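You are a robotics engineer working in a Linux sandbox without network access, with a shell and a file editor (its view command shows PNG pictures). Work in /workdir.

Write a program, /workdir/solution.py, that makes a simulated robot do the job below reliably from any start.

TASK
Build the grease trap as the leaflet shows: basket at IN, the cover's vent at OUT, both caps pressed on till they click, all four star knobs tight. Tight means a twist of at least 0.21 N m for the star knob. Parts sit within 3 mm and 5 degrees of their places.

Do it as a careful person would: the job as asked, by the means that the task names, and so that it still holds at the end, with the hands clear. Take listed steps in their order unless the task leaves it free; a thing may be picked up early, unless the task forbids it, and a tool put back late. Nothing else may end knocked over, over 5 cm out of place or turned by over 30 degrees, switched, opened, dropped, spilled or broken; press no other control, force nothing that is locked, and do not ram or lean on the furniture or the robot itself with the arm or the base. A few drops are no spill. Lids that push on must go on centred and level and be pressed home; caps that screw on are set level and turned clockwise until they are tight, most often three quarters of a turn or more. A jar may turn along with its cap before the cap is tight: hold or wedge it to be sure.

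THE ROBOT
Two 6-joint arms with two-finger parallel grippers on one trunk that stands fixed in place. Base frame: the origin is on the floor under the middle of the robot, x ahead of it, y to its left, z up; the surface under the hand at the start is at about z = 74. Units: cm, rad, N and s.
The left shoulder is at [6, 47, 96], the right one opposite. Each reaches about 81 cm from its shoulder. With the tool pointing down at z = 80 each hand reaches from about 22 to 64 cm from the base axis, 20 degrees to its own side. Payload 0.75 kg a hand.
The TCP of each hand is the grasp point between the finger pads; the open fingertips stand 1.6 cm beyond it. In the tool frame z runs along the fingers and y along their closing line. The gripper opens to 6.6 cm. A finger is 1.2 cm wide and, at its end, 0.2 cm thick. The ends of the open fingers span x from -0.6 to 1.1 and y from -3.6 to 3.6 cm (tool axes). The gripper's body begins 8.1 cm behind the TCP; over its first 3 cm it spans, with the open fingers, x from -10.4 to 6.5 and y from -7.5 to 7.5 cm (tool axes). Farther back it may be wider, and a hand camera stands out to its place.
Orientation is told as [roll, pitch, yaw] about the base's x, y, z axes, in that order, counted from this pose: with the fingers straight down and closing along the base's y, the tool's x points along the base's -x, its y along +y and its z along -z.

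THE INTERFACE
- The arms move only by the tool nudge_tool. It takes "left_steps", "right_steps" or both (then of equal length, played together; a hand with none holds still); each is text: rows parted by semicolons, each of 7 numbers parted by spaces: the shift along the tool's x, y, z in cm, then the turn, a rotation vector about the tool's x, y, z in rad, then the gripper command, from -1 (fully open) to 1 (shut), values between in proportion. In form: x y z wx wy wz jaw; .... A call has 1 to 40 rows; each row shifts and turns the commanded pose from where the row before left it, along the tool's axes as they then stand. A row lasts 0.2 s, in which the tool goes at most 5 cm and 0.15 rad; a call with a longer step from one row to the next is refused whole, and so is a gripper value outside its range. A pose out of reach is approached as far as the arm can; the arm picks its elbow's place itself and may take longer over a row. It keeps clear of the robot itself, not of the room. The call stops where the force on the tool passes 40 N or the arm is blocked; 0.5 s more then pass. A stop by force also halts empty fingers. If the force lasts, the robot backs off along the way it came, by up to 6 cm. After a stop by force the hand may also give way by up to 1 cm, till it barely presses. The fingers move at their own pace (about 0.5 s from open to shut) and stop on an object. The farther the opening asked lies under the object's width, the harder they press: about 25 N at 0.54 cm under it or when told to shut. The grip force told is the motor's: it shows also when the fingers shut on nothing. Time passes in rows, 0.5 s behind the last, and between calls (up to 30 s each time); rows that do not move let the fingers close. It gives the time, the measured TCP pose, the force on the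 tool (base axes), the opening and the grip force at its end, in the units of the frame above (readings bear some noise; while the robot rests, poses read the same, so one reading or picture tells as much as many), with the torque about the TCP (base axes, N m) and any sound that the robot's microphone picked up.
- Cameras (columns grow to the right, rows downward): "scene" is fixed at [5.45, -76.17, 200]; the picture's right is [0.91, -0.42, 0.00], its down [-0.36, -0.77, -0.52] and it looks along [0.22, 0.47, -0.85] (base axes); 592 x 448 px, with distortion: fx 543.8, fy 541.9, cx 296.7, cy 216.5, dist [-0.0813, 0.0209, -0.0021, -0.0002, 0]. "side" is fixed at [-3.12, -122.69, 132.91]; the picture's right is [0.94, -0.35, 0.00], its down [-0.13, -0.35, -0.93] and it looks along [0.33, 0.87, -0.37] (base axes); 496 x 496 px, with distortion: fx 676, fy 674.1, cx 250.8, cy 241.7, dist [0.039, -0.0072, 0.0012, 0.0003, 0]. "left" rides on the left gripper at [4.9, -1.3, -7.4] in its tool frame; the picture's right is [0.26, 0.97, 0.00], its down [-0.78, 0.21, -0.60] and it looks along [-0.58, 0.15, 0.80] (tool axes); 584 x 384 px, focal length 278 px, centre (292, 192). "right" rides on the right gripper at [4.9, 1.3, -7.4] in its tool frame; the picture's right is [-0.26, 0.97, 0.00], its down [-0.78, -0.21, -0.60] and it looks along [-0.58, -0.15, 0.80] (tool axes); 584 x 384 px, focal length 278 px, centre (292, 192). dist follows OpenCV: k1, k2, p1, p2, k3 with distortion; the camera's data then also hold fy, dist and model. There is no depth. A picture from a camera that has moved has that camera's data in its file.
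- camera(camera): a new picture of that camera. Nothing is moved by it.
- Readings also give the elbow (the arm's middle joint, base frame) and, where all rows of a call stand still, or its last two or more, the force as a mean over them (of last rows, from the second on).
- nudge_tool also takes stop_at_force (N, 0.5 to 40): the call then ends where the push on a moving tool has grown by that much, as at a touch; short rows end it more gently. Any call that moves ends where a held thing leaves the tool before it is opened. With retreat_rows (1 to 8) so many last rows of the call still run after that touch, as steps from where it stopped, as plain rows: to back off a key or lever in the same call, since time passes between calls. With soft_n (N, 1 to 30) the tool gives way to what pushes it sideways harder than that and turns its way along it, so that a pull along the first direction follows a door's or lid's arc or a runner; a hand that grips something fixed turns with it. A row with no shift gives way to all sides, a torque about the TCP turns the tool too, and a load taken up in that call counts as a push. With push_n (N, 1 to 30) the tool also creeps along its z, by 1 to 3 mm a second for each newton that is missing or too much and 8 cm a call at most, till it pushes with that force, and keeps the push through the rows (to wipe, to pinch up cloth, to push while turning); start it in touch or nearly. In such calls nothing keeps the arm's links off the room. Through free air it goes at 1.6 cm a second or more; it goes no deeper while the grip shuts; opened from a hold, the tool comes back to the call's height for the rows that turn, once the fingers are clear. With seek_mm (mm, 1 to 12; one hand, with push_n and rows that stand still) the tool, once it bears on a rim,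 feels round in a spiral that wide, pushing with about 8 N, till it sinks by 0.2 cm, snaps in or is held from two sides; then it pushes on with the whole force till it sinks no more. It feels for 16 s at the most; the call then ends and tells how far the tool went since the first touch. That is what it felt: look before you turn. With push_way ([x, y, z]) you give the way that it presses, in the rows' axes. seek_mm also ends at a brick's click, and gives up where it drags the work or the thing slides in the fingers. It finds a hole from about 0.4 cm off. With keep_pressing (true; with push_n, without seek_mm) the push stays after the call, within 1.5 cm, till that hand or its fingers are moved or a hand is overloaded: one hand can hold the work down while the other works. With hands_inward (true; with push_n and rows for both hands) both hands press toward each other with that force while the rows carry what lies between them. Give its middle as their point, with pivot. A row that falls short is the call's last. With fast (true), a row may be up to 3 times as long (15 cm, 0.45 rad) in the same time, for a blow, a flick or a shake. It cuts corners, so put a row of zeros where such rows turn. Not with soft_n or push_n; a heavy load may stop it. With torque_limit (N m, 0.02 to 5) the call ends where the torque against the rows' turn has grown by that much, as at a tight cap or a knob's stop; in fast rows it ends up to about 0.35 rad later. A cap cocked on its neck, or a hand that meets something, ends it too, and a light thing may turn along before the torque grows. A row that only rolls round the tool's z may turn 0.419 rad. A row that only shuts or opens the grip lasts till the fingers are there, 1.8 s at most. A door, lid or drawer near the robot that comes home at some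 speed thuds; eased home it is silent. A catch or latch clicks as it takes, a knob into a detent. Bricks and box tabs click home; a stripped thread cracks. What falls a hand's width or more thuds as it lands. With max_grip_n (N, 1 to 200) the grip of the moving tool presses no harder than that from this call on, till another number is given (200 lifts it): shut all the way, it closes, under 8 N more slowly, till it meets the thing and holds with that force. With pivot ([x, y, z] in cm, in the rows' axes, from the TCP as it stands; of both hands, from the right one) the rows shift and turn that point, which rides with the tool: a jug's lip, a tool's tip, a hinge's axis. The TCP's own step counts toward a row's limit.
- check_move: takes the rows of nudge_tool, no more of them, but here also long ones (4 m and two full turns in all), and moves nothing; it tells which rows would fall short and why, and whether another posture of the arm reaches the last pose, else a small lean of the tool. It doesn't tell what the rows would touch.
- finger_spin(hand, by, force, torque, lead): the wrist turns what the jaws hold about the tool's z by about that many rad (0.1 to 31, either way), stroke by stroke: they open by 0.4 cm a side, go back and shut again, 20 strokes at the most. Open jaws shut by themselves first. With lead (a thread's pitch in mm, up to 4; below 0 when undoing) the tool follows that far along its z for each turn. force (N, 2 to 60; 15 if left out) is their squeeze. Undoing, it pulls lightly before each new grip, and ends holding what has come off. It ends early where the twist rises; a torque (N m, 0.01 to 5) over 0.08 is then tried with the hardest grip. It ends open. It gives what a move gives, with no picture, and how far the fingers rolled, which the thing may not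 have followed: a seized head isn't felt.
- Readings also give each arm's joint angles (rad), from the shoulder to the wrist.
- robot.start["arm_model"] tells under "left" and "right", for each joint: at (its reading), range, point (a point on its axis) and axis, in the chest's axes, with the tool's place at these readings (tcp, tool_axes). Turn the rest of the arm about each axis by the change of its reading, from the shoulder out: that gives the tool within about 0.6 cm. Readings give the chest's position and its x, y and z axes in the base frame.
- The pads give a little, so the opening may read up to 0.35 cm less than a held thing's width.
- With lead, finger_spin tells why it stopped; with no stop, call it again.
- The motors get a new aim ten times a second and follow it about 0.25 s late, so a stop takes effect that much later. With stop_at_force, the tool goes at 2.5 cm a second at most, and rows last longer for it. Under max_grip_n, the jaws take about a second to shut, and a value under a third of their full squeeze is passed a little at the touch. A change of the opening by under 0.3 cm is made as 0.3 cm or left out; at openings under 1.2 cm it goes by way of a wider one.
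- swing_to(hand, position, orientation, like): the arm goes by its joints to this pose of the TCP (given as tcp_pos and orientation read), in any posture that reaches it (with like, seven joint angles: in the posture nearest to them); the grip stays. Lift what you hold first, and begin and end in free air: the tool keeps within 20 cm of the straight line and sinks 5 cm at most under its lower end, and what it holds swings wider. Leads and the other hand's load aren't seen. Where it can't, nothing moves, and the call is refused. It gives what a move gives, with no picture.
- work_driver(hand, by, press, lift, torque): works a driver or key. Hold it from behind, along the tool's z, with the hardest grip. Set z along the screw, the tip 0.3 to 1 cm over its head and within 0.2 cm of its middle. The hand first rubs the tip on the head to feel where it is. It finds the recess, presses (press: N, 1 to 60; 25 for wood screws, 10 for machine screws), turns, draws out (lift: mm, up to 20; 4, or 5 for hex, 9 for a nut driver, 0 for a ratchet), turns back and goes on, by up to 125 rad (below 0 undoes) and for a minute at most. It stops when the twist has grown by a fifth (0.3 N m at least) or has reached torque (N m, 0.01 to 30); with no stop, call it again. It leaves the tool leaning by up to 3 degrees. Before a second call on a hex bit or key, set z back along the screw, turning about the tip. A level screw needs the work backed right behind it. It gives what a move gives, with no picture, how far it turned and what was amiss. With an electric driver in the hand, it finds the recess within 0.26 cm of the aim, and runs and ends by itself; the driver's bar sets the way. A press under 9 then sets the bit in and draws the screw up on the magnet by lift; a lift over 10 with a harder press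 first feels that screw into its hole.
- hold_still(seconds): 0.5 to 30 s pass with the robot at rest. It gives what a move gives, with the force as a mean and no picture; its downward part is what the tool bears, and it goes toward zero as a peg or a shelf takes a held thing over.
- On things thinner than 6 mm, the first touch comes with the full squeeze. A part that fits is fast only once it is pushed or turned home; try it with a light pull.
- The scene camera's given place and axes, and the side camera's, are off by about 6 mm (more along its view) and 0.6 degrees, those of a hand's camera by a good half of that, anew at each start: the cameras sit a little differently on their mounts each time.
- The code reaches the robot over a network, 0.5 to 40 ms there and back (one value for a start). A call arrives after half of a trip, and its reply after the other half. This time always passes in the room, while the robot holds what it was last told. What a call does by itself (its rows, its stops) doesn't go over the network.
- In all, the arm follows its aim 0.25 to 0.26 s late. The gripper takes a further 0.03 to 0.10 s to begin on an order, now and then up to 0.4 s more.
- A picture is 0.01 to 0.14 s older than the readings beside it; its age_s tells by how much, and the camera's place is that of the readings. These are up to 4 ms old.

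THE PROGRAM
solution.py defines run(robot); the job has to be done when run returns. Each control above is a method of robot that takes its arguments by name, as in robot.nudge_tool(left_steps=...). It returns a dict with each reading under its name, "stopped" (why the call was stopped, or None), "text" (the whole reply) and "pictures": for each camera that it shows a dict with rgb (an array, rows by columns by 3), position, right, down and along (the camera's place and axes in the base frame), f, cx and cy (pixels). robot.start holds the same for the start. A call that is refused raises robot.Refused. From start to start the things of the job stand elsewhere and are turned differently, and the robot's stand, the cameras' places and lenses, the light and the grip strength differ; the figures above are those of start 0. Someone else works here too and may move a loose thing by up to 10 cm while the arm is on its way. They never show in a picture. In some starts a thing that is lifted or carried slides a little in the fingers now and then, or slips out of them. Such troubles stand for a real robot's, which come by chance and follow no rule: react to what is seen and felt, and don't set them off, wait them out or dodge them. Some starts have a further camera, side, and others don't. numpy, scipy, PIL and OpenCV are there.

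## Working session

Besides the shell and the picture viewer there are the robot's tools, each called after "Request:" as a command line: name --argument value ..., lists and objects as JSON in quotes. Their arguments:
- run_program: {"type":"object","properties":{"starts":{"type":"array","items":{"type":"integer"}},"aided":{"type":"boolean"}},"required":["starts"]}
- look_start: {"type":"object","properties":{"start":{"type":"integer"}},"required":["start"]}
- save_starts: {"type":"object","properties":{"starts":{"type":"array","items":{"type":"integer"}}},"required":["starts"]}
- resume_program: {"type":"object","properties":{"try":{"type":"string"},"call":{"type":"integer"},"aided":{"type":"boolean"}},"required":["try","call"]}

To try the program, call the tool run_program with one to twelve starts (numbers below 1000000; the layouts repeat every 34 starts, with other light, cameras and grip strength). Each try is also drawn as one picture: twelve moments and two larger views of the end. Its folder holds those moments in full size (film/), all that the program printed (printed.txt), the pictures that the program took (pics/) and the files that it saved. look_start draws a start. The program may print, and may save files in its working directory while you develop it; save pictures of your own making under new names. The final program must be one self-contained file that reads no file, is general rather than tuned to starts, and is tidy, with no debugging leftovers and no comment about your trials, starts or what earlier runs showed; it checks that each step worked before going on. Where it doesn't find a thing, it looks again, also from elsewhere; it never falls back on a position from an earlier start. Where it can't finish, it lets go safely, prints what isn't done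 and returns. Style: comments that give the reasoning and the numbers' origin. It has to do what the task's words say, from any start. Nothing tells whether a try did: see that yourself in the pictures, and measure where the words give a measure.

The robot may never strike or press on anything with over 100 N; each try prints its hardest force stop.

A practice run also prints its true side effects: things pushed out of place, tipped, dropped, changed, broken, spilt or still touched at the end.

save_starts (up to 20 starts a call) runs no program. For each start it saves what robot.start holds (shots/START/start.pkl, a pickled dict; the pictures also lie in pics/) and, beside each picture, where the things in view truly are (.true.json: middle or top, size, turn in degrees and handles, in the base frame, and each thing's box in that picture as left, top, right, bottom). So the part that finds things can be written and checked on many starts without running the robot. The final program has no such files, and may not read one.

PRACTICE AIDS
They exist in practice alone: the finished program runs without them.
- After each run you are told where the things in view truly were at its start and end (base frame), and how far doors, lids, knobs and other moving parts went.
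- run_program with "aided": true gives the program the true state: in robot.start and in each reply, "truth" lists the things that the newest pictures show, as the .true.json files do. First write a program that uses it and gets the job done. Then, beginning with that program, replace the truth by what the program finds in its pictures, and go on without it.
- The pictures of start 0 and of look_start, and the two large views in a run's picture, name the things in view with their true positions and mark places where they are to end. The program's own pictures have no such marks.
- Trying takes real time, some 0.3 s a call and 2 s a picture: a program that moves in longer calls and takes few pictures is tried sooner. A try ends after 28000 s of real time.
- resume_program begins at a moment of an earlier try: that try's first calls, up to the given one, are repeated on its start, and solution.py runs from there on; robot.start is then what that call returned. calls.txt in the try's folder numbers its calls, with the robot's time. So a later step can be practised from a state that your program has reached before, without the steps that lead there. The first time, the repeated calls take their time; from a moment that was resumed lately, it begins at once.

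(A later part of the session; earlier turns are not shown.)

```bash
cd /workdir && cat dev/m8_world.py dev/m7_find.py
```

```text
from m7_find import *
# ======================================================================================
# The world: where everything is, how to look at it, and how to get there without touching anything.
# ======================================================================================
PARKED = np.array([-0.9, -0.35, 2.0, 0, 1.3, 0])        # beside the table, out of the other arm's way
ABOUT_FACE = turn(np.pi * Z)
FARTHEST = 80.0                                         # the leaflet and the box of cloths stand beyond this x


class Thing:
    def __init__(self, name, pose):
        self.name, self.kind, self.shape, self.pose = name, copy(KINDS[name]), SHAPES[name], pose
        self.seat = None                        # its pose in the tank's frame, while it lies in or on that
        self.misses = []                        # grasps that have failed on it
        self.built_in = self.clicked = False

    @property
    def middle(self):
        return apply(self.pose, self.shape.middle)


class World:
    def __init__(self, robot):
        self.robot = robot
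        self.arms = self.left, self.right = Arm(robot, "left"), Arm(robot, "right")
        self.calibration = Calibration(self.arms)
        self.things, self.pieces, self.tank, self.scene = [], [], None, None
        self.table = self.stations = self.station_costs = None
        self.floor = TABLE + 18                 # till all has been seen, stay well above the tank's height

    def other(self, arm):
        return self.right if arm is self.left else self.left

    def named(self, *names):
        return [thing for thing in self.things if thing.name in names]

    def others(self, *without):
        """Shapes and poses of the things, but for these."""
        for arm in self.arms:
            if arm.held:
                arm.held.pose = arm.tool @ arm.hold
        return [(thing.shape, thing.pose) for thing in self.things if thing not in without]

    def set_tank(self, pose):
        self.tank.pose = pose
        for thing in self.things:
            if thing.seat is not None:
                thing.pose = pose @ thing.seat

    def set_pose(self, thing, pose):
        if thing is self.tank:                  # its ends look alike, but nobody has turned it right round
            return self.set_tank(pose if pose[:3, 0] @ thing.pose[:3, 0] > 0 else pose @ ABOUT_FACE)
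        if thing.kind.turns == 12 and tilt_of(pose) > 0.1:          # a round thing: let its x lie level
            pose = pose @ turn(Z * np.arctan2(-pose[2, 0], pose[2, 1]))
        seat = inv(self.tank.pose) @ pose
        x, y, z = np.abs(apply(seat, thing.shape.middle))
        thing.pose, thing.seat = pose, seat if x < 13.8 and y < (9.9 if z > RIM else 8) else None

    def absorb(self, part):
        """A finished part counts as a piece of the tank; its bright edges help to see where that stands."""
        self.things.remove(part)
        self.pieces.append(part)
        if part.name == "cover":                # only the pipes' plates stay in sight
            self.things[0] = self.tank = Thing("closed tank", self.tank.pose)
            self.pieces = [piece for piece in self.pieces if piece.name in FITTINGS]
        bare, self.tank.kind.filled = SHAPES[self.tank.name], True
        self.tank.shape = self.tank.kind.shape = joined(
            [(bare, np.eye(4)), *((piece.shape, piece.seat) for piece in self.pieces)], bare.pitch)

    # ---- keeping clear ----

    def gaps(self, balls, things, floor=None):
        """How far each ball stays from the table and from these things, told up to 3 cm."""
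        points, radii = balls[..., :3].reshape(-1, 3), balls[..., 3].ravel()
        gaps = np.minimum(points[:, 2] - radii - (self.floor if floor is None else floor), 3.0)
        for shape, T in things:
            local = apply(inv(T), points)
            near = np.flatnonzero((np.abs(local - shape.middle) - shape.half).max(1) - radii < gaps)
            gaps[near] = np.minimum(gaps[near], -shape.depth(local[near]) - radii[near])
        return gaps.reshape(balls.shape[:-1])

    def room(self, arm, path):
        """The least gap at each posture. The other arm is given 2 cm more than the things."""
        balls, partner = arm.balls(path), self.other(arm)
        gaps = self.gaps(balls, self.others(arm.held)).min(1)
        return np.minimum(gaps, between(balls, partner.balls([partner.q])[0]) - 2)

    def route(self, arm, goal):
        """A free way by the joints to this posture, rising as little as it has to at either end; or None."""
        def raised(q, height):
            T = shift(height * Z) @ chain(arm.side, q)[0]
            inward = unit((arm.shoulder - T[:3, 3]) * [1, 1, 0])
            poses = np.array([shift(cm * inward) @ T for cm in range(25)])
            return arm.joints(poses[np.argmax(arm.margin(poses) > 0)]) if height else q

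        start, best = arm.q, (-1.0, None)
        for up, down in sorted(product((0, 4, 8, 13, 19), repeat=2), key=sum):
            corners = [start, raised(start, up), raised(goal, down), goal]
            path = np.vstack([start, *(np.linspace(a, b, int(np.abs((b - a) * [55, 55, 45, 20, 20, 8]).max() / 1.5) + 2)[1:]
                                       for a, b in zip(corners, corners[1:]))])
            balls = arm.balls(path)
            way = np.r_[0, np.cumsum(np.linalg.norm(np.diff(balls[..., :3], axis=0), axis=2).max(1))]
            gaps = self.room(arm, path)
            # The arm cuts corners by about 1 cm, so ask for 2.2; the ends may be tighter, and open up from there.
            needs = np.minimum(2.2, np.minimum(min(gaps[0], 0.7 * gaps[0]) + 0.08 * way,
                                               min(gaps[-1], 0.7 * gaps[-1]) + 0.08 * (way[-1] - way)))
            out = balls[..., 0].max(1)
            spare = min((gaps - needs).min(), max(FARTHEST, out[0] + 1, out[-1] + 1) - out.max())
            if spare > -0.05:
                return path[1:]
            if spare > best[0] and gaps[1:-1].min() > min(0.2, gaps[0], gaps[-1]):
                best = spare, path[1:]
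        return best[1]

    def go(self, arm, goal):
        """Take the arm to a posture or a pose of its tool."""
        goal = arm.joints(goal) if goal.ndim == 2 else goal
        path = self.route(arm, goal)
        if path is None and np.abs(self.other(arm).q - PARKED).max() > 0.2 and not self.other(arm).held:
            self.go(self.other(arm), PARKED)
            path = self.route(arm, goal)
        if path is None:
            raise Setback(f"no free way for the {arm.name} arm")
        if not arm.follow(path, pace=3.0 if arm.held else 4.0):
            raise Setback(f"the {arm.name} arm was stopped: {arm.reply['stopped']}")

    # ---- looking ----

    def picture(self, arm):
        view, partner = arm.picture(), self.other(arm)
        balls = partner.balls([partner.q])[0]
        view.blank_balls(balls[balls[:, 3] > 0] + [0, 0, 0, 0.15])
        return view

    def look(self, arm, spot, distance, cost, target=None, keep_off=None):
        """Go to the free viewpoint with the least cost(ways of looking, postures), and take a picture."""
        poses = arm.viewpoints(spot, distance)
        eyes, postures = (poses @ arm.mount)[:, :3, 3], arm.joints(poses)
        costs = cost(unit(spot - eyes), postures) + 0.25 * (np.abs(postures - arm.q) * [1, 1, 1, 1, 1, 0.4]).max(1)
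        costs += np.maximum(np.abs(postures[:, 3]) - 1.2, 0)            # a forearm that is rolled far sticks out
        for shape, T in self.others(target, self.other(arm).held):
            costs += 2 * (shape.entry(apply(inv(T), spot), apply(inv(T), eyes)) < 1)
        arm.jaw = OPEN
        for k in np.argsort(costs)[:150]:
            if (self.room(arm, postures[[k]])[0] > 2.0 and arm.balls(postures[[k]])[..., 0].max() < FARTHEST - 4
                    and (keep_off is None or between(arm.balls(postures[[k]]), keep_off)[0] > 4.5)):
                self.go(arm, postures[k])
                return self.picture(arm)
        raise Setback(f"the {arm.name} hand has no place to look from")

    def look_down(self, arm, spot, distance, target=None, unlike=None):
        """Look from above, or from 30 degrees aside of an earlier view, which tells the distance."""
        def cost(ways, _):
            lean = np.arccos(-ways[:, 2])
            if unlike is None:
                return lean
            return 0.6 * lean + 2 * np.maximum(0.55 - np.arccos(np.clip(ways @ unit(spot - unlike.pose[:3, 3]), -1, 1)), 0)
        return self.look(arm, spot, distance, cost, target)

    def sweep(self, arms, around, distance=40):
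        """Pictures of the table by these arms, beginning with the parts of it that lie nearest to a point."""
        spots = [(arm, np.array([x, -arm.side * y, TABLE + 1])) for arm in arms
                 for x in (38, 60) for y in (3, 26, 50)]
        for arm, spot in sorted(spots, key=lambda entry: norm(entry[1] - around)):
            try:
                self.make_way(arm, spot)
                yield self.look_down(arm, spot, distance)
            except Setback as setback:
                print(f"a look is left out: {setback}")

    def make_way(self, arm, spot):
        """Park the other arm if it is about this spot."""
        partner = self.other(arm)
        if not partner.held and norm((partner.tool[:3, 3] - spot)[:2]) < 42:
            self.go(partner, PARKED)

    # ---- the first look round ----

    def calibrate(self):
        """Find the tank, and let both arms look at it out of six postures that differ as much as they can."""
        for arm in self.arms:
            arm.follow(np.linspace(arm.q, PARKED, 12)[1:], pace=4.5)
        shape, middle = SHAPES["tank"], np.array([48, 0, TABLE + 7])
        self.scene = View(self.robot.camera(camera="scene")["pictures"]["scene"])
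        for view in concat([self.scene], self.sweep(self.arms, middle)):
            found = find(KINDS["tank"], [view], [])
            if found and found.share > 0.4:
                break
        else:
            raise Setback("the tank is nowhere to be seen")
        mark = None
        for arm in self.arms:
            used, seen = [], 0

            def cost(ways, postures):
                apart = [np.linalg.norm((postures - q) * [2, 2, 2, 1, 1.5, 0.7], axis=1) for q in used]
                return np.arccos(-ways[:, 2]) - (np.min(apart, 0) if used else 0) + (np.abs(postures[:, 5]) > 2.2)

            self.go(self.other(arm), PARKED)
            while seen < 6:
                if len(used) > 14:
                    raise Setback(f"the {arm.name} camera does not make out the tank")
                if mark is None:
                    mark = self.calibration.add_mark(shape, level(found.pose, STAND), spread(2.5, 0.15, 0.1, 4))
                    votes = 0
                view = self.look(arm, apply(mark.pose, 7 * Z), 37, cost)
                used.append(arm.q)
                found = self.calibration.look_for(mark, view)
                if found and found.share > 0.33:
                    # Only the ribs and the cradle tell IN from OUT, so all pictures vote on that.
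                    same, other = (fit(shape, found.pose @ way, spread(0.3, 0.3, 0.5, 0.5), [view])
                                   for way in (np.eye(4), ABOUT_FACE))
                    votes += same.score - other.score
                    if other.score > same.score:
                        same = other
                        same.pose = other.pose @ ABOUT_FACE
                    self.calibration.add(mark, view, same)
                    seen += 1
                elif found := find(KINDS["tank"], [view], []):      # it has been moved
                    mark = None
            arm.calibrated = True
        self.tank = Thing("tank", mark.pose if votes > 0 else mark.pose @ ABOUT_FACE)
        self.things = [self.tank]

    def survey(self, arm, names, distance=40):
        """Look over this arm's side of the table till one thing has been found for each name."""
        views, names = [], list(names)
        for view in self.sweep([arm], np.array([45, -40 * arm.side, TABLE]), distance):
            views.append(view)
            if len(views) < 4:
                continue
            for name in list(names):
                pose = self.pick_out(arm, KINDS[name], views)
                if pose is not None:
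                    self.add(name, pose)
                    names.remove(name)
            if not names:
                break
        return names

    def pick_out(self, arm, kind, views):
        """The pose of a further thing of this kind on which the views agree, or None."""
        others, large = self.others(), kind.shape.radius > 15

        def agreed(pose):
            # From afar the views are a few mm at odds, which costs edges; the colour tells true from false.
            found = fit(kind.shape, pose, spread(1.3, 0.4, 1, 2) if large else spread(0.5, 0.5, 6, 5), views, others)
            if found and found.share > 0.26:
                seen, overlaps = np.array([Outlines(view, kind, others).match(found.pose) for view in views]).T
                overlap = seen @ overlaps / (seen.sum() + 0.01)
                found.backers, found.merit = (np.minimum(seen, overlaps) > 0.35).sum(), found.share * overlap ** 2
                return found if found.merit > 0.07 else None

        singles = [find(kind, [view], others) for view in views + [self.scene] * int(large)]
        for found in sorted(filter(None, (agreed(single.pose) for single in singles if single)), key=lambda f: -f.merit):
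            if found.backers < 2:                                   # a small thing fits many a dark edge
                views.append(self.look_down(arm, apply(found.pose, kind.shape.middle), 36))
                found = agreed(found.pose)
            if found and found.backers > 1:
                return found.pose

    def look_round(self):
        """Find the whole kit. Each half comes on a board of its own; what is not there is sought on both sides
        again, from nearer and from farther."""
        self.calibrate()
        missing = self.survey(self.right, ["full rack", "basket", "outlet tee"])
        missing = self.survey(self.left, ["cover", "board", "rodding cap", "vent cap", *["star knob"] * 4, *missing])
        for distance, arm in product((34, 46, 38), self.arms):
            missing = missing and self.survey(arm, missing, distance)
        if set(missing) - {"board"}:
            raise Setback(f"not found: {', '.join(missing)}")
        self.floor = TABLE
        self.outline_table()

    def outline_table(self):
        """The table is sure to be under all that lies on it; the boards keep 4 cm from its edge."""
        points = [apply(thing.pose, thing.shape.solids[0].corners * 1.2) for thing in self.named("rack", "board")]
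        self.table = ConvexHull(np.vstack([*points, *(thing.middle for thing in self.things)])[:, :2]).equations

    def add(self, name, pose):
        if name != "full rack":
            self.things.append(Thing(name, level(pose) if name == "board" else pose))
            return
        rack = level(pose)
        new = [Thing("inlet pipe", rack @ RACK_STAND), *(Thing(n, rack @ rack_slot(k)) for k, n in enumerate(PLATES))]
        self.things += [Thing("rack", rack), *new]


def between(balls, fixed):
    """For each set of balls, its least gap to the fixed ones. The fingers' many small balls are thinned out."""
    balls, fixed = (b[..., (b.reshape(-1, *b.shape[-2:])[0, :, 3] > 1) | (np.arange(b.shape[-2]) % 5 == 0), :]
                    for b in (balls, fixed))
    apart = np.linalg.norm(balls[..., None, :3] - fixed[:, :3], axis=-1) - balls[..., None, 3] - fixed[:, 3]
    return apart.min((-1, -2))


def level(T, z=TABLE):
    """The nearest pose that stands on the table."""
    return flat(T[0, 3], T[1, 3], z, yaw_of(T))
from m6_calib import *
# ======================================================================================
# Finding: a part's colour tells where it is, its outline how it lies, its edges the exact pose.
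# ======================================================================================
LYING = TABLE + 0.4                             # loose things lie on the table, or 0.8 cm higher on a board


def rest_poses(shape, turns):
    """The ways in which a shape with this many like sides can lie on the plane z = 0."""
    grid = shape.middle + shape.half * np.random.default_rng(0).uniform(-1, 1, (20000, 3))
    weight = grid[shape.depth(grid) > 0].mean(0)
    planes = ConvexHull(shape.corners).equations
    heights = -(planes[:, :3] @ weight + planes[:, 3])
    downs, poses = [], []
    for k in np.argsort(heights):
        down = planes[k, :3]
        # It stays on a face if its centre of weight is over that face, or all but.
        if ((planes[:, :3] @ (weight + heights[k] * down) + planes[:, 3]).max() < 0.02
                and all(down @ rot(Z * n * 2 * np.pi / turns) @ d < 0.97 for d in downs for n in range(turns))):
            downs.append(down)
            axis = unit(np.cross(down, -Z)) if abs(down[2]) < 0.9999 else X
            poses.append(frame(rot(axis * np.arccos(np.clip(-down[2], -1, 1))), -planes[k, 3] * Z))
    return poses


class Kind:
    """What a sort of thing looks like. It is the same after 1 / turns of a turn about its z."""

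    def __init__(self, name, colour, turns, tumbles=True, painted=None):
        self.name, self.colour, self.turns, self.shape = name, colour, turns, SHAPES[name]
        self.rests = rest_poses(self.shape, turns) if tumbles else [np.eye(4)]
        self.bodies = [solid.corners for solid in self.shape.solids]
        self.painted = painted or self.bodies
        self.filled = False                     # whether other parts hide much of its colour
        # For keeping clear of other things: points 1.2 cm apart on its edges, and 2.5 cm apart in between.
        grids = np.vstack([list(product(*(np.linspace(a, b, int((b - a) / 2.5) + 2) for a, b in zip(c.min(0), c.max(0)))))
                           for c in self.bodies])
        points = np.vstack([self.shape.points, grids[self.shape.depth(grids) > -0.01]])
        self.balls = np.pad(points[np.unique(np.floor(points / 1.2), axis=0, return_index=True)[1]], ((0, 0), (0, 1)))


def rack_slot(k):
    return shift(RACK_SLOTS[k], 7.5, 0.8)


RACK_STAND = shift(-8.0, -9.0, 2.0)
PLATES = ("weir plate", "weir plate", "scum plate", "scum plate")       # as they come in the rack
SHAPES["full rack"] = joined([(SHAPES["rack"], np.eye(4)),
                              *((SHAPES[name], rack_slot(k)) for k, name in enumerate(PLATES))], 0.7)
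KINDS = {kind.name: kind for kind in (
    Kind("tank", "blue", 1, False, [solid.corners for solid in (box(-13, 13, -8, 8, 0, RIM),
                                                                 box(-13, 13, -9.9, 9.9, RIM - 0.4, RIM))]),
    Kind("closed tank", "blue", 1, False), Kind("cover", "blue", 1, False),
    Kind("full rack", "yellow", 1, False, [solid.corners for solid in SHAPES["full rack"].solids[-6:]]),
    Kind("rack", "plywood", 1, False), Kind("board", "plywood", 2, False),
    Kind("basket", "orange", 2), Kind("weir plate", "pale", 2), Kind("scum plate", "yellow", 2),
    Kind("inlet pipe", "grey", 2), Kind("outlet tee", "dark", 1), Kind("star knob", "dark", 6),
    Kind("rodding cap", "red", 12), Kind("vent cap", "green", 12))}


def in_work_area(points):
    """The hands reach no farther; the leaflet and the box of cloths with their like colours lie beyond."""
    return (points[..., 0] > 20) & (points[..., 0] < 77) & (np.abs(points[..., 1]) < 72)


def colours(view):
    """Masks by colour ratios, which neither shade nor exposure changes. The limits lie midway between the
    kit's colours; the greys are told from the table's wood as this picture shows it."""
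    r, g, b = (np.log(cv2.GaussianBlur(view.rgb, (0, 0), 0.8) + 10) - view.cast).transpose(2, 0, 1)
    red, blue, warm, value = r - g, b - g, r - b, view.rgb.mean(2)
    masks = {"blue": binary_fill_holes(warm < -0.15),           # tank and cover bear white labels
             "green": (red < -0.2) & (blue < -0.2), "red": (red > 0.5) & (blue > -0.35 * red),
             "orange": (red > 0.33) & (blue < -0.3 * red) & (blue > -1.9 * red),
             "yellow": (red > 0) & (blue < -0.5) & (blue < -2.3 * red)}
    spots = view.on_plane(np.indices(value.shape)[::-1].transpose(1, 2, 0), TABLE)
    wood = view.free & in_work_area(spots) & (warm > 0.15) & (warm < 0.65) & (red > 0) & (value > 60)
    tone, light = (np.percentile(warm[wood], 40), np.percentile(value[wood], 60)) if wood.any() else (0.25, 180)
    wood &= (warm > 0.62 * tone) & (value > 0.6 * light)
    wood = cv2.morphologyEx(wood.astype(np.uint8), cv2.MORPH_OPEN, np.ones((5, 5), np.uint8))
    table = np.zeros_like(wood)                 # the floor beyond it is grey as well
    if wood.any():
        cv2.fillConvexPoly(table, cv2.convexHull(cv2.findNonZero(wood)), 1)
        masks["plywood"] = (wood > 0) & (cv2.blur(blue, (5, 5)) < np.percentile(blue[wood > 0], 75) - 0.07)
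    masks["table"] = table > 0
    plain = (warm > -0.2) & (red > -0.2) & (red < 0.3)
    masks["grey"] = plain & ((warm < 0.45 * tone) | (warm < 0.9 * tone) & (value < 0.58 * light))
    masks["dark"], masks["pale"] = masks["grey"] & (value < 0.8 * light), masks["grey"] & (value > 0.6 * light)
    return masks


class Outlines:
    """Where a picture has a kind's colour, and where it would if the thing lay there, on a floor this high."""

    def __init__(self, view, kind, others, floor=LYING):
        self.view, self.kind, self.floor = view, kind, floor
        if view.colours is None:
            view.colours = colours(view)
        bodies = [apply(T, solid.corners) for shape, T in others for solid in shape.solids]
        above = [body for body in bodies if body[:, 2].max() > floor + 0.7]
        under = view.silhouette([body for body in bodies if abs(body[:, 2].max() - floor) < 0.7]) > 0
        self.known = view.free & (cv2.dilate(view.silhouette(above), np.ones((5, 5), np.uint8)) == 0)
        if floor > LYING:
            self.known &= under
        elif kind.colour in ("dark", "grey", "pale"):
            self.known &= under | view.colours["table"]
        elif kind.colour == "plywood":          # the other board looks the same
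            self.known &= ~under
        self.mask = self.known & view.colours.get(kind.colour, False)
        if kind.filled:
            gaudy = self.known & np.any([view.colours[name] for name in ("blue", "orange", "yellow", "red")], 0)
            gaudy = cv2.morphologyEx(gaudy.astype(np.uint8), cv2.MORPH_OPEN, np.ones((3, 3), np.uint8))
            gaudy = cv2.morphologyEx(gaudy, cv2.MORPH_CLOSE, np.ones((21, 21), np.uint8))
            for contour in cv2.findContours(gaudy, cv2.RETR_EXTERNAL, cv2.CHAIN_APPROX_SIMPLE)[0]:
                cv2.fillConvexPoly(gaudy, cv2.convexHull(contour), 1)
            self.mask = self.known & (gaudy > 0)

    def match(self, T):
        """The share of the outline at T that can be seen, and how well this and the colour cover each other."""
        outline = self.view.silhouette([apply(T, corners) for corners in self.kind.painted])
        rim = 2 * int(0.2 * np.sqrt(outline.sum())) + 1
        around = cv2.dilate(outline, np.ones((rim, rim), np.uint8)) > 0
        seen = self.known & (outline > 0)
        return seen.sum() / max(outline.sum(), 1), (seen & self.mask).sum() / max((seen | around & self.mask).sum(), 1)

    def guesses(self, near=None):
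        """For each patch of colour, the poses at rest whose outlines match it best."""
        view, kind = self.view, self.kind
        corners = np.vstack(kind.painted)
        middle, radius = (corners.min(0) + corners.max(0)) / 2, norm(np.ptp(corners, axis=0)) / 2
        floor = TABLE if kind.name.endswith(("tank", "rack", "board")) else self.floor
        rests = [(n, turn(Z * yaw) @ rest) for n, rest in enumerate(kind.rests)
                 for yaw in np.arange(0, 2 * np.pi / (kind.turns if abs(rest[2, 2]) > 0.99 else 1) - 0.01, np.pi / 12)]
        joined = cv2.dilate(self.mask.astype(np.uint8), np.ones((31, 31) if kind.colour == "plywood" else (3, 3)))
        count, labels, stats, centres = cv2.connectedComponentsWithStats(joined)
        for k in 1 + np.argsort(-stats[1:, cv2.CC_STAT_AREA]):
            spot = view.on_plane(centres[k], floor + apply(kind.rests[0], middle)[2])
            size = radius * view.f[0] / ((spot - view.pose[:3, 3]) @ view.pose[:3, 2])
            blob = self.mask & (labels == k)
            if (not in_work_area(spot) or not 0.25 * size ** 2 < blob.sum() < 9 * size ** 2 or size < 5
                    or near is not None and norm(spot[:2] - near[:2]) > radius + 2):
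                continue
            # Patch and outlines are drawn at a scale that makes the thing 40 pixels across.
            scale = 20 / size
            warp = np.c_[scale * np.eye(2), 48 - scale * centres[k]]
            patch, known = (cv2.warpAffine(cv2.GaussianBlur(a.astype(np.float32), (0, 0), 0.4 / scale), warp, (97, 97))
                            for a in (blob, self.known))
            scored = []
            for n, rest in rests:
                height = floor + apply(rest, middle)[2]
                at = view.on_plane(centres[k], height) - rest[:3, :3] @ middle
                outline = np.zeros((61, 61), np.uint8)
                for body in kind.painted:
                    pixels = (view.project(body @ rest[:3, :3].T + at) - centres[k]) * scale + 30
                    cv2.fillConvexPoly(outline, cv2.convexHull(np.rint(16 * pixels).astype(np.int32)), 1, shift=4)
                both, seen = (cv2.matchTemplate(a, outline.astype(np.float32), cv2.TM_CCORR) for a in (patch, known))
                overlaps = both / (seen + patch.sum() - both + 0.1 * (outline.sum() - seen))
                for _ in range(4 if blob.sum() > 1.15 * outline.sum() / scale ** 2 else 1):     # two things as one patch
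                    _, overlap, _, best = cv2.minMaxLoc(overlaps)
                    cv2.circle(overlaps, best, 4, 0, -1)
                    at = view.on_plane(centres[k] + (np.array(best) - 18) / scale, height) - rest[:3, :3] @ middle
                    scored.append((overlap, n, frame(rest[:3, :3], at)))
            scored.sort(key=lambda entry: -entry[0])
            room = [10] if len(kind.rests) == 1 else [2] * len(kind.rests)
            for overlap, n, T in scored:
                if room[n] and overlap > max(0.3, 0.78 * scored[0][0]):
                    room[n] -= 1
                    yield T


def find(kind, views, others, near=None, hint=None, floor=LYING):
    """The best fit of a thing of this kind, none of the others, that the first view shows; or None.
    `near` limits the search to that place, and `hint` is a pose to try besides those at rest."""
    view, best = views[0], None
    outlines = Outlines(view, kind, others, floor)
    cov = spread(0.3 + 0.05 * kind.shape.radius, 0.4, 7 if len(kind.rests) > 1 else 1, 7)
    if view.arm is None:
        cov = cov + spread(0.8, 0.5, 0.7, 0)
    elif not view.arm.calibrated:
        cov = cov + spread(2, 2, 4, 0)
    for T in [*([] if hint is None else [hint]), *outlines.guesses(near)]:
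        found = fit(kind.shape, T, cov, views, others, keep=2)
        if found and found.count > 25:
            seen, overlap = outlines.match(found.pose)
            # A small round part looks much the same from all sides; it is more likely to stand than to lie.
            found.merit = found.share * overlap ** 0.5 * min(seen / 0.6, 1) * (1 if tilt_of(found.pose) < 0.5 else 0.87)
            if found.share > 0.35 and seen > 0.35 and overlap > 0.35 and (best is None or found.merit > best.merit):
                best = found
    return best
```

```bash
cd /workdir && cat dev/drv.py | head -150; cat dev/rp.py | head -60; cat tmp/build.py tmp/mk.py; sed -n 76,104p runs/039_start121/calls.txt | cut -c1-200
```

```text
"""Development driver: tracing and checkpoints."""
from me_main import *
import dbg
from dbg import *
cv2.setNumThreads(1)
def short(r): return ' | '.join(l for l in r['text'].split('\n') if not l.startswith(('right_','left_','chest','left joints','right joints','clock')))
def setup(overlays=True):
    B=Builder
    import m8_world,mb_handle,mc_insert,md_knob,me_main
    record([m8_world,mb_handle,mc_insert,md_knob,me_main])
    trace(B)
    f=lambda p:None if p is None else '(%.1f,%.1f,%.0f)'%(p[0],p[1],p[2]/DEG)
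    wrap_method(B,'work',before=lambda w,s:(log('=== WORK',w.done,s.name),save(w,f'step{w.done}')))
    S=Screwing
    wrap_method(S,'finish',before=lambda j:(log('=== SCREW',j.arm.name,'range',round((j.first-j.last)/DEG)),save(j.world,f'screw{j.world.done}')),after=lambda r,j:log(' screwed',fmt(j.knob.seat),tru(j.knob)))
    wrap_method(S,'wrench',before=lambda j:log('  wrench'),after=lambda r,j:log('  wrenched %.2f'%r))
    wrap_method(S,'twist',after=lambda r,j:log('   twist %.2f'%r,j.arm.opening,'q6 %.2f'%j.arm.q[5]))
    wrap_method(S,'see',after=lambda r,j:log('   knob',fmt(j.knob.seat),[(t['centre'],t['yaw']) for t in P[0].truth if t['name']=='star knob' and norm(j.knob.middle-t['centre'])<2],'tank',fmt(j.world.tank.pose)))
    wrap_method(Arm,'press_till_click',before=lambda a:log('  preclick',a.force,fmt(a.tool)),after=lambda r,a:log('  click',a.clicked,a.force,fmt(a.tool)))
    wrap_method(Arm,'ease',before=lambda a:log('  ease',a.force,fmt(a.tool)))
    wrap_method(B,'insert',before=lambda w,a,s,seat:(log(' insert',a.name,'lean',round(np.arccos(min(1,-(w.tank.pose@seat@inv(a.hold))[2,2]))/DEG)),save(w,f'insert{w.done}')))
    wrap_method(B,'station_for',after=lambda r,w,t,s,_:log(' station',f(place_of(w.tank.pose)),'->',f(r)))
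    wrap_method(B,'press',before=lambda w,c:log(' PRESS'))
    wrap_method(B,'set_down',before=lambda w,a,p:log(' set_down',fmt(p)))
    wrap_method(B,'recover',before=lambda w,put_back:log(' RECOVER',put_back))
    wrap_method(B,'watch',after=lambda r,w,*a:r or log(' NO WATCH'))
    J=Placing; rel=lambda j:fmt(inv(j.world.tank.pose@j.step.seat)@j.arm.tool@j.arm.hold)
    wrap_method(J,'enter',before=lambda j,wy:log('  before',rel(j)),after=lambda r,j,wy:log('  enter',r,'height %.2f'%j.height,rel(j),j.arm.force))
    wrap_method(J,'is_inside',after=lambda r,j:r or log('  NOT INSIDE'))
    wrap_method(J,'find_stud',after=lambda r,j:log('  stud',j.seat[:2,3],P[0].fit and (round(P[0].fit.share,2),P[0].fit.count)))
    wrap_method(J,'catches',after=lambda r,j,d:log('  catches',r,fmt(j.offset),j.arm.force,'drift',d))
    js=J.sight
    def sight(j):
        b=fmt(j.offset); js(j); j.world.others(); log('  sight',b,'->',fmt(j.offset),tru(j.arm.held),'| tank',fmt(j.world.tank.pose),tru(j.world.tank),j.arm.force)
    J.sight=sight
    wrap_method(B,'release',before=lambda w,a:a.held and log('  release',fmt(inv(w.tank.pose)@a.tool@a.hold),a.force,a.opening))
    wrap_method(B,'add',after=lambda r,w,n,p:log(' found',n,fmt(p),tru(w.things[-1])))
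    wrap_method(Arm,'push',before=lambda a,force,**k:log('  prepush',a.force),after=lambda r,a,force,**k:log('  push',force,k,a.clicked,short(a.reply)[:130]))
    c=B.confirm
    def confirm(w,t,s,views):
        try: return c(w,t,s,views)
        finally:
            r=P[0].fit; log('  confirm',t.built_in,r and f'{r.share:.2f} n{r.count} '+fmt(inv(w.tank.pose)@r.pose),tru(t),'| tank',fmt(w.tank.pose),tru(w.tank))
    B.confirm=confirm
def main(robot,run=None,call=0,until=99,overlays=True,hook=None,post=None,skip=0):
    robot=start(robot,call); setup(overlays); del STEPS[:skip]; until-=skip
    try:
        if run:
            w=load(glob.glob(f'/workdir/runs/{run}*/ck_{call}.pkl')[0])
        else:
            w=Builder(robot); w.look_round(); log('offsets',w.left.offsets/DEG,w.right.offsets/DEG); w.rate_stations()
        if hook: hook(w)
        del STEPS[until:]
        w.build()
        post and post(w)
        if until+skip>=14: w.withdraw(); log('DONE',P[0].clock)
        else: save(w,'end')
    except Exception: log(traceback.format_exc())
def knobtest(w):
    knob=w.pieces.pop(); w.things.append(knob); w.set_tank(w.tank.pose)
    w.tank.shape=w.tank.kind.shape=joined([(SHAPES['closed tank'],np.eye(4)),*((p.shape,p.seat) for p in w.pieces)],0.5)
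    for dx,z in ((0,2.35),(0.38,1.95),(0.2,1.95),(0.55,1.95),(0,1.95),(0.38,2.35),(0.38,1.95)):
        j=Screwing(w,knob); arm=j.arm; G=frame(DOWN,z*Z)@shift(-dx*X)
        arm.jaw=WIDE; w.go(arm,j.tool(j.flats(),SPINNING)@shift(-3*Z)); j.see()
        T=j.tool(j.flats(),G); arm.move(T@shift(-3*Z),T,pace=1.2)
        a=j.close(G); wd=arm.opening; out=[]; y0=yaw_of(w.tank.pose)
        for k in range(9):
            arm.follow(j.arc(a-0.06*k,a-0.06*k-0.06,G),pace=1.0,bound=True); t=-np.dot(arm.reply[arm.name+'_torque'],arm.read[:3,2]); out.append('%.2f/%.2f'%(t,arm.opening))
            if arm.opening<wd-0.15 or t>0.62: break
        j.go_back(a); arm.move(arm.tool@shift(-3*Z))
        log('LAB',dx,z,wd,' '.join(out),'tank turned %.1f'%(wrap(yaw_of(w.tank.pose)-y0)/DEG))
def by_start(**kw):
    """Arguments of main by the start's number: s16=dict(...), other=dict(...)"""
    return kw.get('s'+os.getcwd().split('start')[-1],kw.get('other',{}))
"""Replay of recorded fits."""
import glob,json,pickle,os,time
from me_main import *
from show import overlay,sheet
from dbg import fmt,stp,NM
np.set_printoptions(precision=2,suppress=True,linewidth=200)
class Run:
    def __init__(s,run):
        s.d=sorted(glob.glob(f'/workdir/runs/{run}*'))[0]; s.fits=[]; f=open(s.d+'/fits.pkl','rb')
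        try:
            while 1:
                d=pickle.load(f)
                if 'new' in d: SHAPES[d['new']]=d['shape']
                else: s.fits.append(SimpleNamespace(**d))
        except EOFError: pass
        s.pics=sorted((p for p in glob.glob(s.d+'/pics/*.png') if not os.path.basename(p).startswith('000_')),key=lambda p:int(os.path.basename(p).split('_')[0]))
        if not os.path.exists(s.d+'/first_call') or int(open(s.d+'/first_call').read()): s.pics=s.pics[1:] if len(s.pics)>max(v[0] for f in s.fits for v in f.views) else s.pics
    def view(s,k,pose,free):
        p=s.pics[k-1]; d=json.load(open(p[:-4]+'.json')); d['rgb']=cv2.imread(p)[:,:,::-1]
        v=View(d,pose); v.free=cv2.imdecode(free,0)>0; v.arm=SimpleNamespace(calibrated=True); v.cast=s.cast(os.path.basename(p).split('_')[1][:-4]); return v
    def cast(s,cam):
        p=f"{s.d}/pics/000_{cam}.png"; c=s.__dict__.setdefault('casts',{})
        if cam=='scene' or not os.path.exists(p): return np.zeros(3)
        if cam not in c:
            j=json.load(open(p[:-4]+'.json')); j['rgb']=cv2.imread(p)[:,:,::-1]; k=1 if cam=='right' else -1
            m=frame(np.c_[[-0.26*k,0.97,0],[-0.78,-0.21*k,-0.6],[-0.58,-0.15*k,0.8]],[4.9,1.3*k,-7.4]); m[:3,:3]=rot(rotvec(m))
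            c[cam]=colour_cast(View(j,m),6.6)
        return c[cam]
    def get(s,f): return SHAPES[f.name],f.T,f.cov,[s.view(*v) for v in f.views],[(SHAPES[n],p) for n,p in f.others if n]
def true_pose(f):
    t=[t for t in f.truth if t['name']==NM.get(f.name,f.name)]; m=apply(f.res[0] if f.res else f.T,SHAPES[f.name].middle)
    return min(t,key=lambda t:norm(m-t['centre'])) if t else None
if __name__=='__main__':
    # rp.py run scale cols call[.index][:crop]...   (no call: list)
    import sys; R=Run(sys.argv[1]); ims=[]
    for a in sys.argv[4:]:
        a,*crop=a.split(':'); n,*k=a.split('.'); F=[f for f in R.fits if f.n==int(n)]
        for j,f in enumerate(F): print(n,j,f.by,f.name,len(f.views),f.res and (fmt(f.res[0]),round(f.res[1],2),f.res[2]))
        f=F[int(k[0]) if k else -1]; sh,T,cov,views,others=R.get(f)
        for v in views:
            im=overlay(v,[(sh,f.res[0] if f.res else T)],float(sys.argv[2]),crop and list(map(int,crop[0].split(','))),tag=a,others=others); ims.append(im)
    if os.path.exists('/workdir/tmp/a.png'): os.remove('/workdir/tmp/a.png')
    sheet(ims,int(sys.argv[3]))
import glob,re
out=[open('/workdir/dev/head.txt').read()]
for p in sorted(glob.glob('/workdir/dev/m[0-9a-z]_*.py')):
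    s=re.sub(r'^from m\w_\w+ import \*\n','',open(p).read(),flags=re.M)
    out.append(s.strip('\n')+'\n\n\n')
open('/workdir/solution.py','w').write(''.join(out).rstrip('\n')+'\n')
import sys
# usage: mk.py "args of main"
open('/workdir/solution.py','w').write(f'''import os
os.environ['OMP_NUM_THREADS']=os.environ['OPENBLAS_NUM_THREADS']='1'
import sys; sys.path.insert(0,'/workdir/dev')
from drv import *
def run(robot):
    main(robot,{sys.argv[1] if len(sys.argv)>1 else ''})
''')
76 238.1 s camera
77 242.3 s nudge_tool
78 242.4 s camera
79 248.6 s nudge_tool
80 248.6 s camera
81 250.6 s nudge_tool
82 252.2 s nudge_tool
83 253.1 s nudge_tool
84 254.7 s nudge_tool
85 255.8 s nudge_tool
86 257.6 s nudge_tool
87 257.6 s camera
88 260.4 s camera
89 263.9 s nudge_tool
90 264.9 s nudge_tool
91 270.2 s nudge_tool
92 270.3 s camera
93 273.7 s nudge_tool
94 273.7 s camera
95 274.3 s camera
96 276.8 s camera
97 280.1 s nudge_tool
98 281.1 s nudge_tool
99 282.0 s nudge_tool
100 282.1 s camera
101 286.4 s nudge_tool
102 287.9 s nudge_tool
103 288.9 s nudge_tool
104 290.0 s nudge_tool
```

```bash
cd /workdir && export OMP_NUM_THREADS=1 && ls runs/039_start121/pics | tr '\n' ' ' | cut -c1-900; python dev/rp.py 039_start121 1.0 2 80 87.0 100.0 | head -8; cat runs/039_start121/printed.txt | tail -5; ls runs/039_start121
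```

```text
000_left.json 000_left.png 000_right.json 000_right.png 000_scene.json 000_scene.png 000_side.json 000_side.png 004_scene.json 004_scene.png 008_left.json 008_left.png 012_left.json 012_left.png 015_left.json 015_left.png 019_left.json 019_left.png 023_left.json 023_left.png 026_left.json 026_left.png 030_right.json 030_right.png 035_right.json 035_right.png 038_right.json 038_right.png 042_right.json 042_right.png 045_right.json 045_right.png 047_right.json 047_right.png 050_right.json 050_right.png 052_right.json 052_right.png 055_right.json 055_right.png 057_right.json 057_right.png 060_left.json 060_left.png 062_left.json 062_left.png 064_left.json 064_left.png 067_left.json 067_left.png 070_right.json 070_right.png 072_right.json 072_right.png 076_right.json 076_right.png 078_right.json 078_right.png 083_right.json 083_right.png 098_right.json 098_right.png 101_right.json 101_right.
80 0 take basket 1 ('(71.23 -42.58 74.79 y11.4 t0.6)', np.float64(0.63), 234)
87 0 fit_held basket 1 ('(71.36 -41.97 75.85 y12.6 t3.6)', np.float64(0.3), 157)
87 1 fit_held basket 1 ('(71.36 -42.55 76.08 y11.5 t3.7)', np.float64(0.28), 154)
87 2 fit_held basket 1 ('(72.45 -41.95 75.58 y11.4 t6.9)', np.float64(0.18), 158)
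87 3 fit_held basket 1 ('(70.85 -40.92 75.76 y16.2 t6.5)', np.float64(0.27), 154)
87 4 fit_held basket 1 ('(72.10 -43.14 75.95 y7.7 t7.4)', np.float64(0.18), 165)
87 5 fit_held basket 1 ('(71.64 -41.55 75.81 y10.4 t4.8)', np.float64(0.2), 170)
87 6 fit_held basket 1 ('(71.93 -42.78 75.74 y11.3 t4.6)', np.float64(0.19), 155)
calls.txt
ck_110.pkl
ck_128.pkl
ck_136.pkl
ck_144.pkl
ck_152.pkl
ck_50.pkl
ck_86.pkl
ck_94.pkl
film
film.png
first_call
fits.pkl
out.txt
pics
printed.txt
solution.pyTraceback (most recent call last):
  File "/workdir/dev/rp.py", line 38, in <module>
    for j,f in enumerate(F): print(n,j,f.by,f.name,len(f.views),f.res and (fmt(f.res[0]),round(f.res[1],2),f.res[2]))
                             ~~~~~^^^^^^^^^^^^^^^^^^^^^^^^^^^^^^^^^^^^^^^^^^^^^^^^^^^^^^^^^^^^^^^^^^^^^^^^^^^^^^^^^^^
BrokenPipeError: [Errno 32] Broken pipe
```

View /workdir/tmp/a.png

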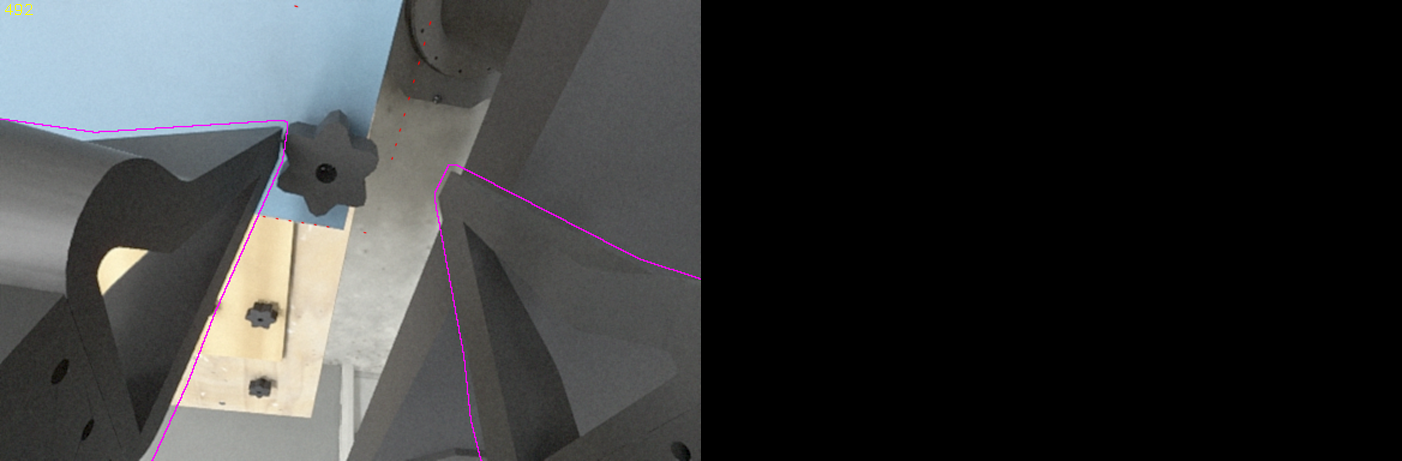

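```bash
cd /workdir && export OMP_NUM_THREADS=1 && python dev/rp.py 039_start121 1.1 2 80 87.0 100.0 114.0 > /dev/null
```

```text
(no output)
```

View /workdir/tmp/a.png

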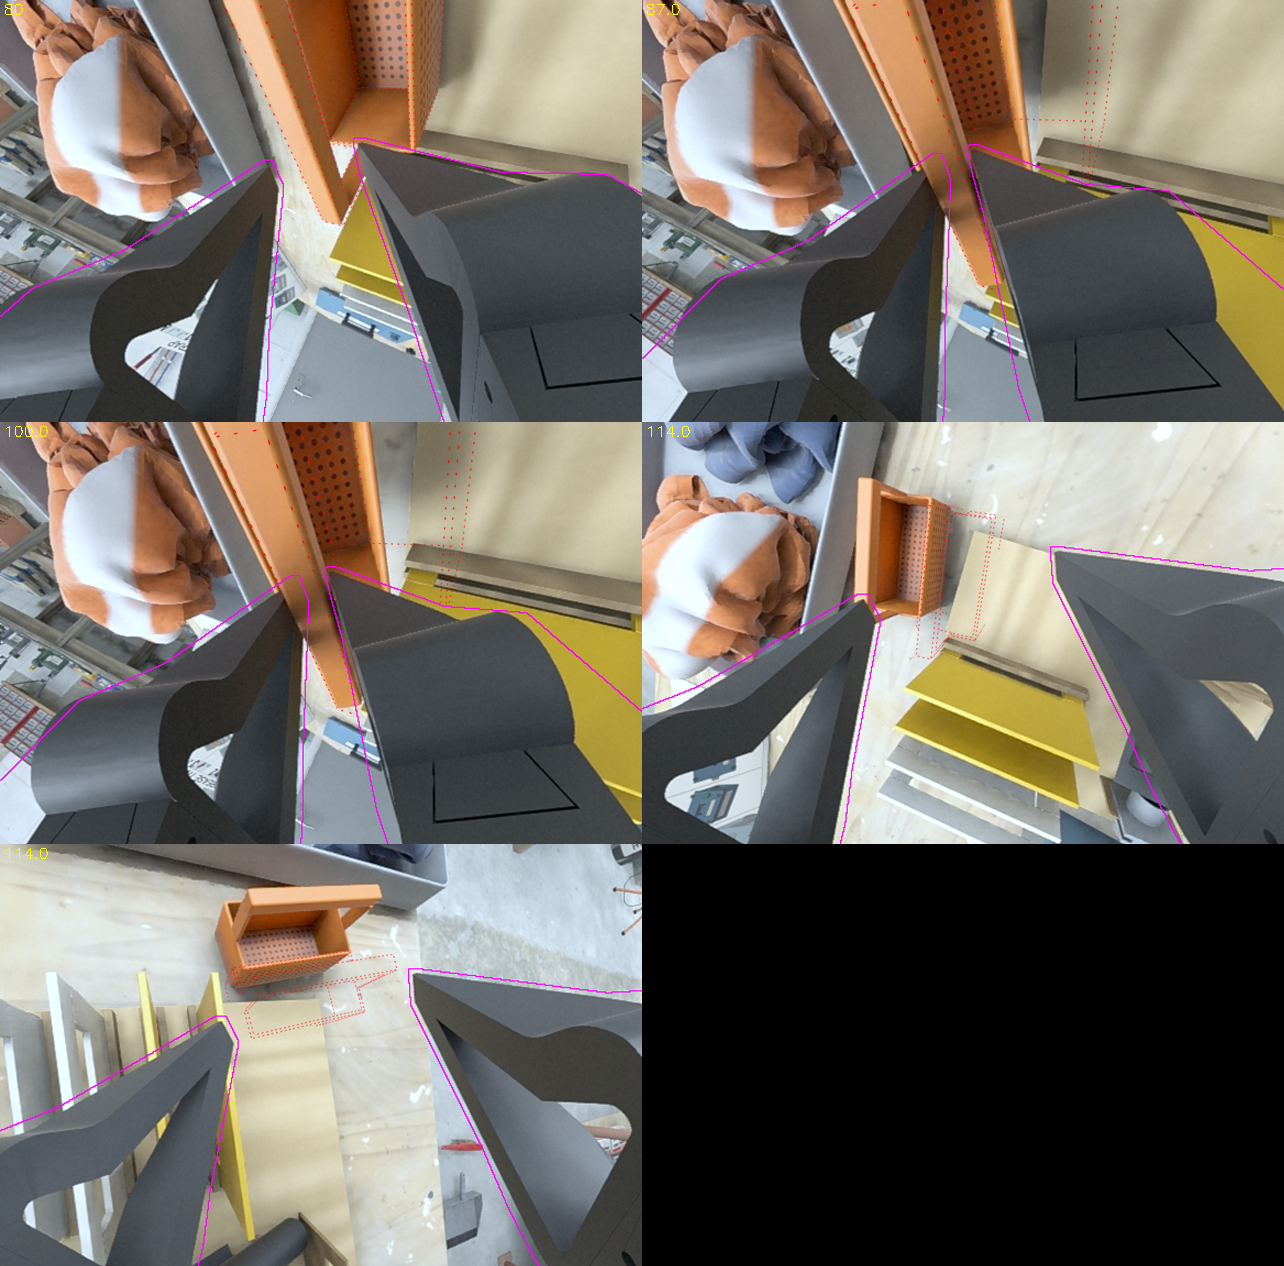

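```bash
cd /workdir && for d in runs/03[2-9]*; do awk -v d=$d '/take (right|left) (basket|cover) /{t=$3" "$4" "$5; n=0; on=1; next} on&&/took/{k=$3" "$5; next} on&&/held/{n++; if(n<=2) h=h" | "$3" "$4" "$5" "$NF; if(n==2){split(k,a," "); if (a[1]>1.33 || a[2]>20) print d,t,k,h; on=0; h=""}}' $d/out.txt 2>/dev/null; done | cut -c1-170; grep -n "held" dev/dbg.py | cut -c1-330
```

```text
runs/032_start0 left cover 13 1.56 0  | 0.54 n200 hold 1.56 | 0.69 n454 hold 1.56
runs/032_start1 left cover 5 1.55 30  | 0.53 n125 hold 1.55 | 0.71 n439 hold 1.55
runs/032_start14 left cover 64 1.6 10  | 0.68 n93 hold 1.6 | 0.74 n431 hold 1.58
runs/032_start16 left cover 9 1.54 15  | 0.45 n192 hold 1.54 | 0.72 n418 hold 1.54
runs/034_start0 left cover 13 1.56 1  | 0.53 n204 hold 1.56 | 0.68 n453 hold 1.56
runs/034_start1 left cover 5 1.55 30  | 0.55 n120 hold 1.55 | 0.74 n407 hold 1.55
runs/034_start16 left cover 9 1.54 15  | 0.44 n190 hold 1.54 | 0.71 n416 hold 1.54
runs/035_start104 left cover 18 1.56 23  | 0.54 n149 hold 1.56 | 0.81 n293 hold 1.56
runs/035_start105 left cover 12 1.55 0  | 0.48 n85 hold 1.55 | 0.75 n306 hold 1.55
runs/035_start106 left cover 91 1.78 20  | 0.54 n224 hold 1.68 | 0.74 n424 hold 1.66
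runs/035_start107 left cover 14 1.55 8  | 0.52 n144 hold 1.55 | 0.70 n366 hold 1.55
runs/035_start110 right basket 58 1.11 22  | 0.62 n208 hold 1.11 | 0.63 n208 hold 1.11
runs/035_start110 left cover 3 1.54 38  | 0.57 n118 hold 1.54 | 0.82 n364 hold 1.54
runs/037_start112 left cover 13 1.56 1  | 0.54 n210 hold 1.56 | 0.76 n321 hold 1.56
runs/037_start114 right basket 58 1.12 25  | 0.58 n189 hold 1.12 | 0.61 n188 hold 1.12
runs/037_start115 left cover 9 1.57 15  | 0.51 n176 hold 1.57 | 0.72 n410 hold 1.57
runs/037_start116 left cover 40 1.59 12  | 0.54 n152 hold 1.59 | 0.79 n397 hold 1.59
runs/037_start119 left cover 9 1.58 15  | 0.52 n168 hold 1.58 | 0.74 n431 hold 1.58
runs/039_start120 left cover 14 1.56 7  | 0.51 n143 hold 1.56 | 0.62 n372 hold 1.56
runs/039_start121 right basket 472 1.48 34  | None hold [2.66 1.13 | None hold [2.66 1.13
runs/039_start122 right basket 7 1.12 23  | 0.74 n118 hold 1.12 | 0.75 n114 hold 1.12
runs/039_start122 left cover 9 1.55 14  | 0.45 n175 hold 1.55 | 0.73 n426 hold 1.58
runs/039_start123 right basket 134 1.13 23  | 0.57 n181 hold 1.13 | 0.56 n179 hold 1.12
runs/039_start123 left cover 9 1.56 14  | 0.41 n181 hold 1.56 | 0.71 n443 hold 1.56
runs/039_start124 left cover 7 1.55 22  | 0.51 n164 hold 1.55 | 0.77 n412 hold 1.55
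runs/039_start125 left cover 5 1.56 30  | 0.62 n140 hold 1.56 | 0.75 n417 hold 1.56
runs/039_start126 left cover 16 1.56 15  | 0.52 n143 hold 1.56 | 0.69 n460 hold 1.56
runs/039_start127 left cover 13 1.56 0  | 0.50 n211 hold 1.56 | nudge_tool stopped in one
runs/039_start127 left cover 13 1.56 1  | 0.52 n208 hold 1.56 | 0.71 n453 hold 1.56
90:    wrap_method(cls,'fit_held',after=lambda r,w,a,view:log('  held',r and f'{r.share:.2f} n{r.count}','hold',a.hold[:3,3],'%.0f'%(np.arctan2(a.hold[0,2],-a.hold[2,2])/DEG),a.opening))
```

```bash
cd /workdir && p(){ awk -v a=$2 -v b=$3 '{n=$1+0; if(n>0) c=n; if(c>=a&&c<=b) print}' runs/039_start$1/out.txt | grep -v "CK " | cut -c1-${4:-170}; echo; }; p 125 294 312; p 127 416 436; p 120 648 668 150 | grep -v twist;  p 122 938 950 150; p 124 948 962 140
```

```text
295  rec outlet tee True (51.06 -61.76 76.91 y-146.6 t89.3) E[0.49 0.16 0.27] Y-147 T90
295  station (45.1,-6.3,-40) -> None
295  take right outlet tee 382
301   took 1.01 lean 18 E[0.43 0.1  0.31] Y-147 T90
302  set_down (52.45 -43.74 77.44 y139.1 t90.0)
303    STOP nudge_tool stopped in row 6 (right hand): the held thing left the tool; the commanded pose is now the measured one
outlet tee: the right arm was stopped: stopped in row 6 (right hand): the held thing left the tool; the commanded pose is now the measured one
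303  RECOVER False
303   release (35.21 -30.49 6.77 y-139.3 t89.6) [ 5.  -0.5 -0.2] 0.0
303   ease [ 5.  -0.5 -0.2] (53.18 -57.81 83.14 y90.9 t166.4)
311  rec tank True (45.01 -6.42 74.36 y-39.8 t0.3) E[0.4  0.21 0.26] Y-40 T0
311 === WORK 6 outlet tee

417   took 1.56 lean 0 E[ 0.54 -0.05 -0.17] Y-90 T0
418  insert left lean 1
419   held 0.50 n211 hold [0.21 0.01 3.41] 0 1.56
422    STOP nudge_tool stopped in row 5 (left hand): the held thing left the tool; the commanded pose is now the measured one
cover: the left arm was stopped: stopped in row 5 (left hand): the held thing left the tool; the commanded pose is now the measured one
422  RECOVER False
422   release (-35.93 17.20 12.66 y0.4 t0.3) [ 0.2 -0.3  0.9] 0.0
422   ease [ 0.2 -0.3  0.9] (51.77 39.73 90.12 y89.4 t179.6)
430  rec tank True (34.27 4.11 74.18 y-90.6 t0.1) E[0.28 0.01 0.08] Y-90 T0
430 === WORK 8 cover
434  rec cover True (51.66 39.83 74.59 y-90.7 t0.4) E[ 0.58 -0.07 -0.18] Y-90 T0
434  station (34.3,4.1,-91) -> None
434  take left cover 13

653    knob (-10.00 8.90 13.30 y-121.6 t0.0) [([41.9, 13.8, 88.3], -91.0)] tank (33.03 3.60 74.10 y-89.8 t0.1)
658    STOP nudge_tool stopped in row 12 (left hand): the held thing left the tool; the commanded pose is now the measured one
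star knob: the knob is not seen on its stud
661  RECOVER False
661   ease [ 1.9 -1.3 -3.1] (42.07 13.61 90.10 y-121.4 t179.2)
668  rec closed tank True (33.62 3.83 74.10 y-92.6 t0.5) E[-0.05  0.06 -0.07] Y-92 T0
668 === WORK 10 star knob

938    twist 0.10 2.73 q6 -2.86
941    knob (10.00 8.90 13.94 y15.6 t0.0) [([33.5, 0.0, 88.7], -43.0)] tank (46.47 -3.66 74.27 y122.0 t0.1)
944    twist 0.09 2.82 q6 -2.85
947    knob (10.00 8.90 13.81 y17.0 t0.0) [([34.7, 1.5, 88.6], 15.0)] tank (47.33 -2.95 74.29 y118.6 t0.1)
star knob: the fingers missed the knob

951  rec vent cap True (34.45 10.08 74.23 y-0.1 t19.6) E[ 0.25  0.01 -0.32] Y107 T25
951  station (39.5,-6.3,121) -> None
951  take left vent cap 4
955   took 2.72 lean 25 E[ 0.17  0.04 -0.31] Y107 T25
956  insert left lean 45
957   held 0.90 n40 hold [-0.58  0.03  1.61] 49 2.72
vent cap: no free way for the left arm
960  RECOVER False
961   held 0.91 n40 hold [-0.57  0.03  1.58] 49 2.72
```

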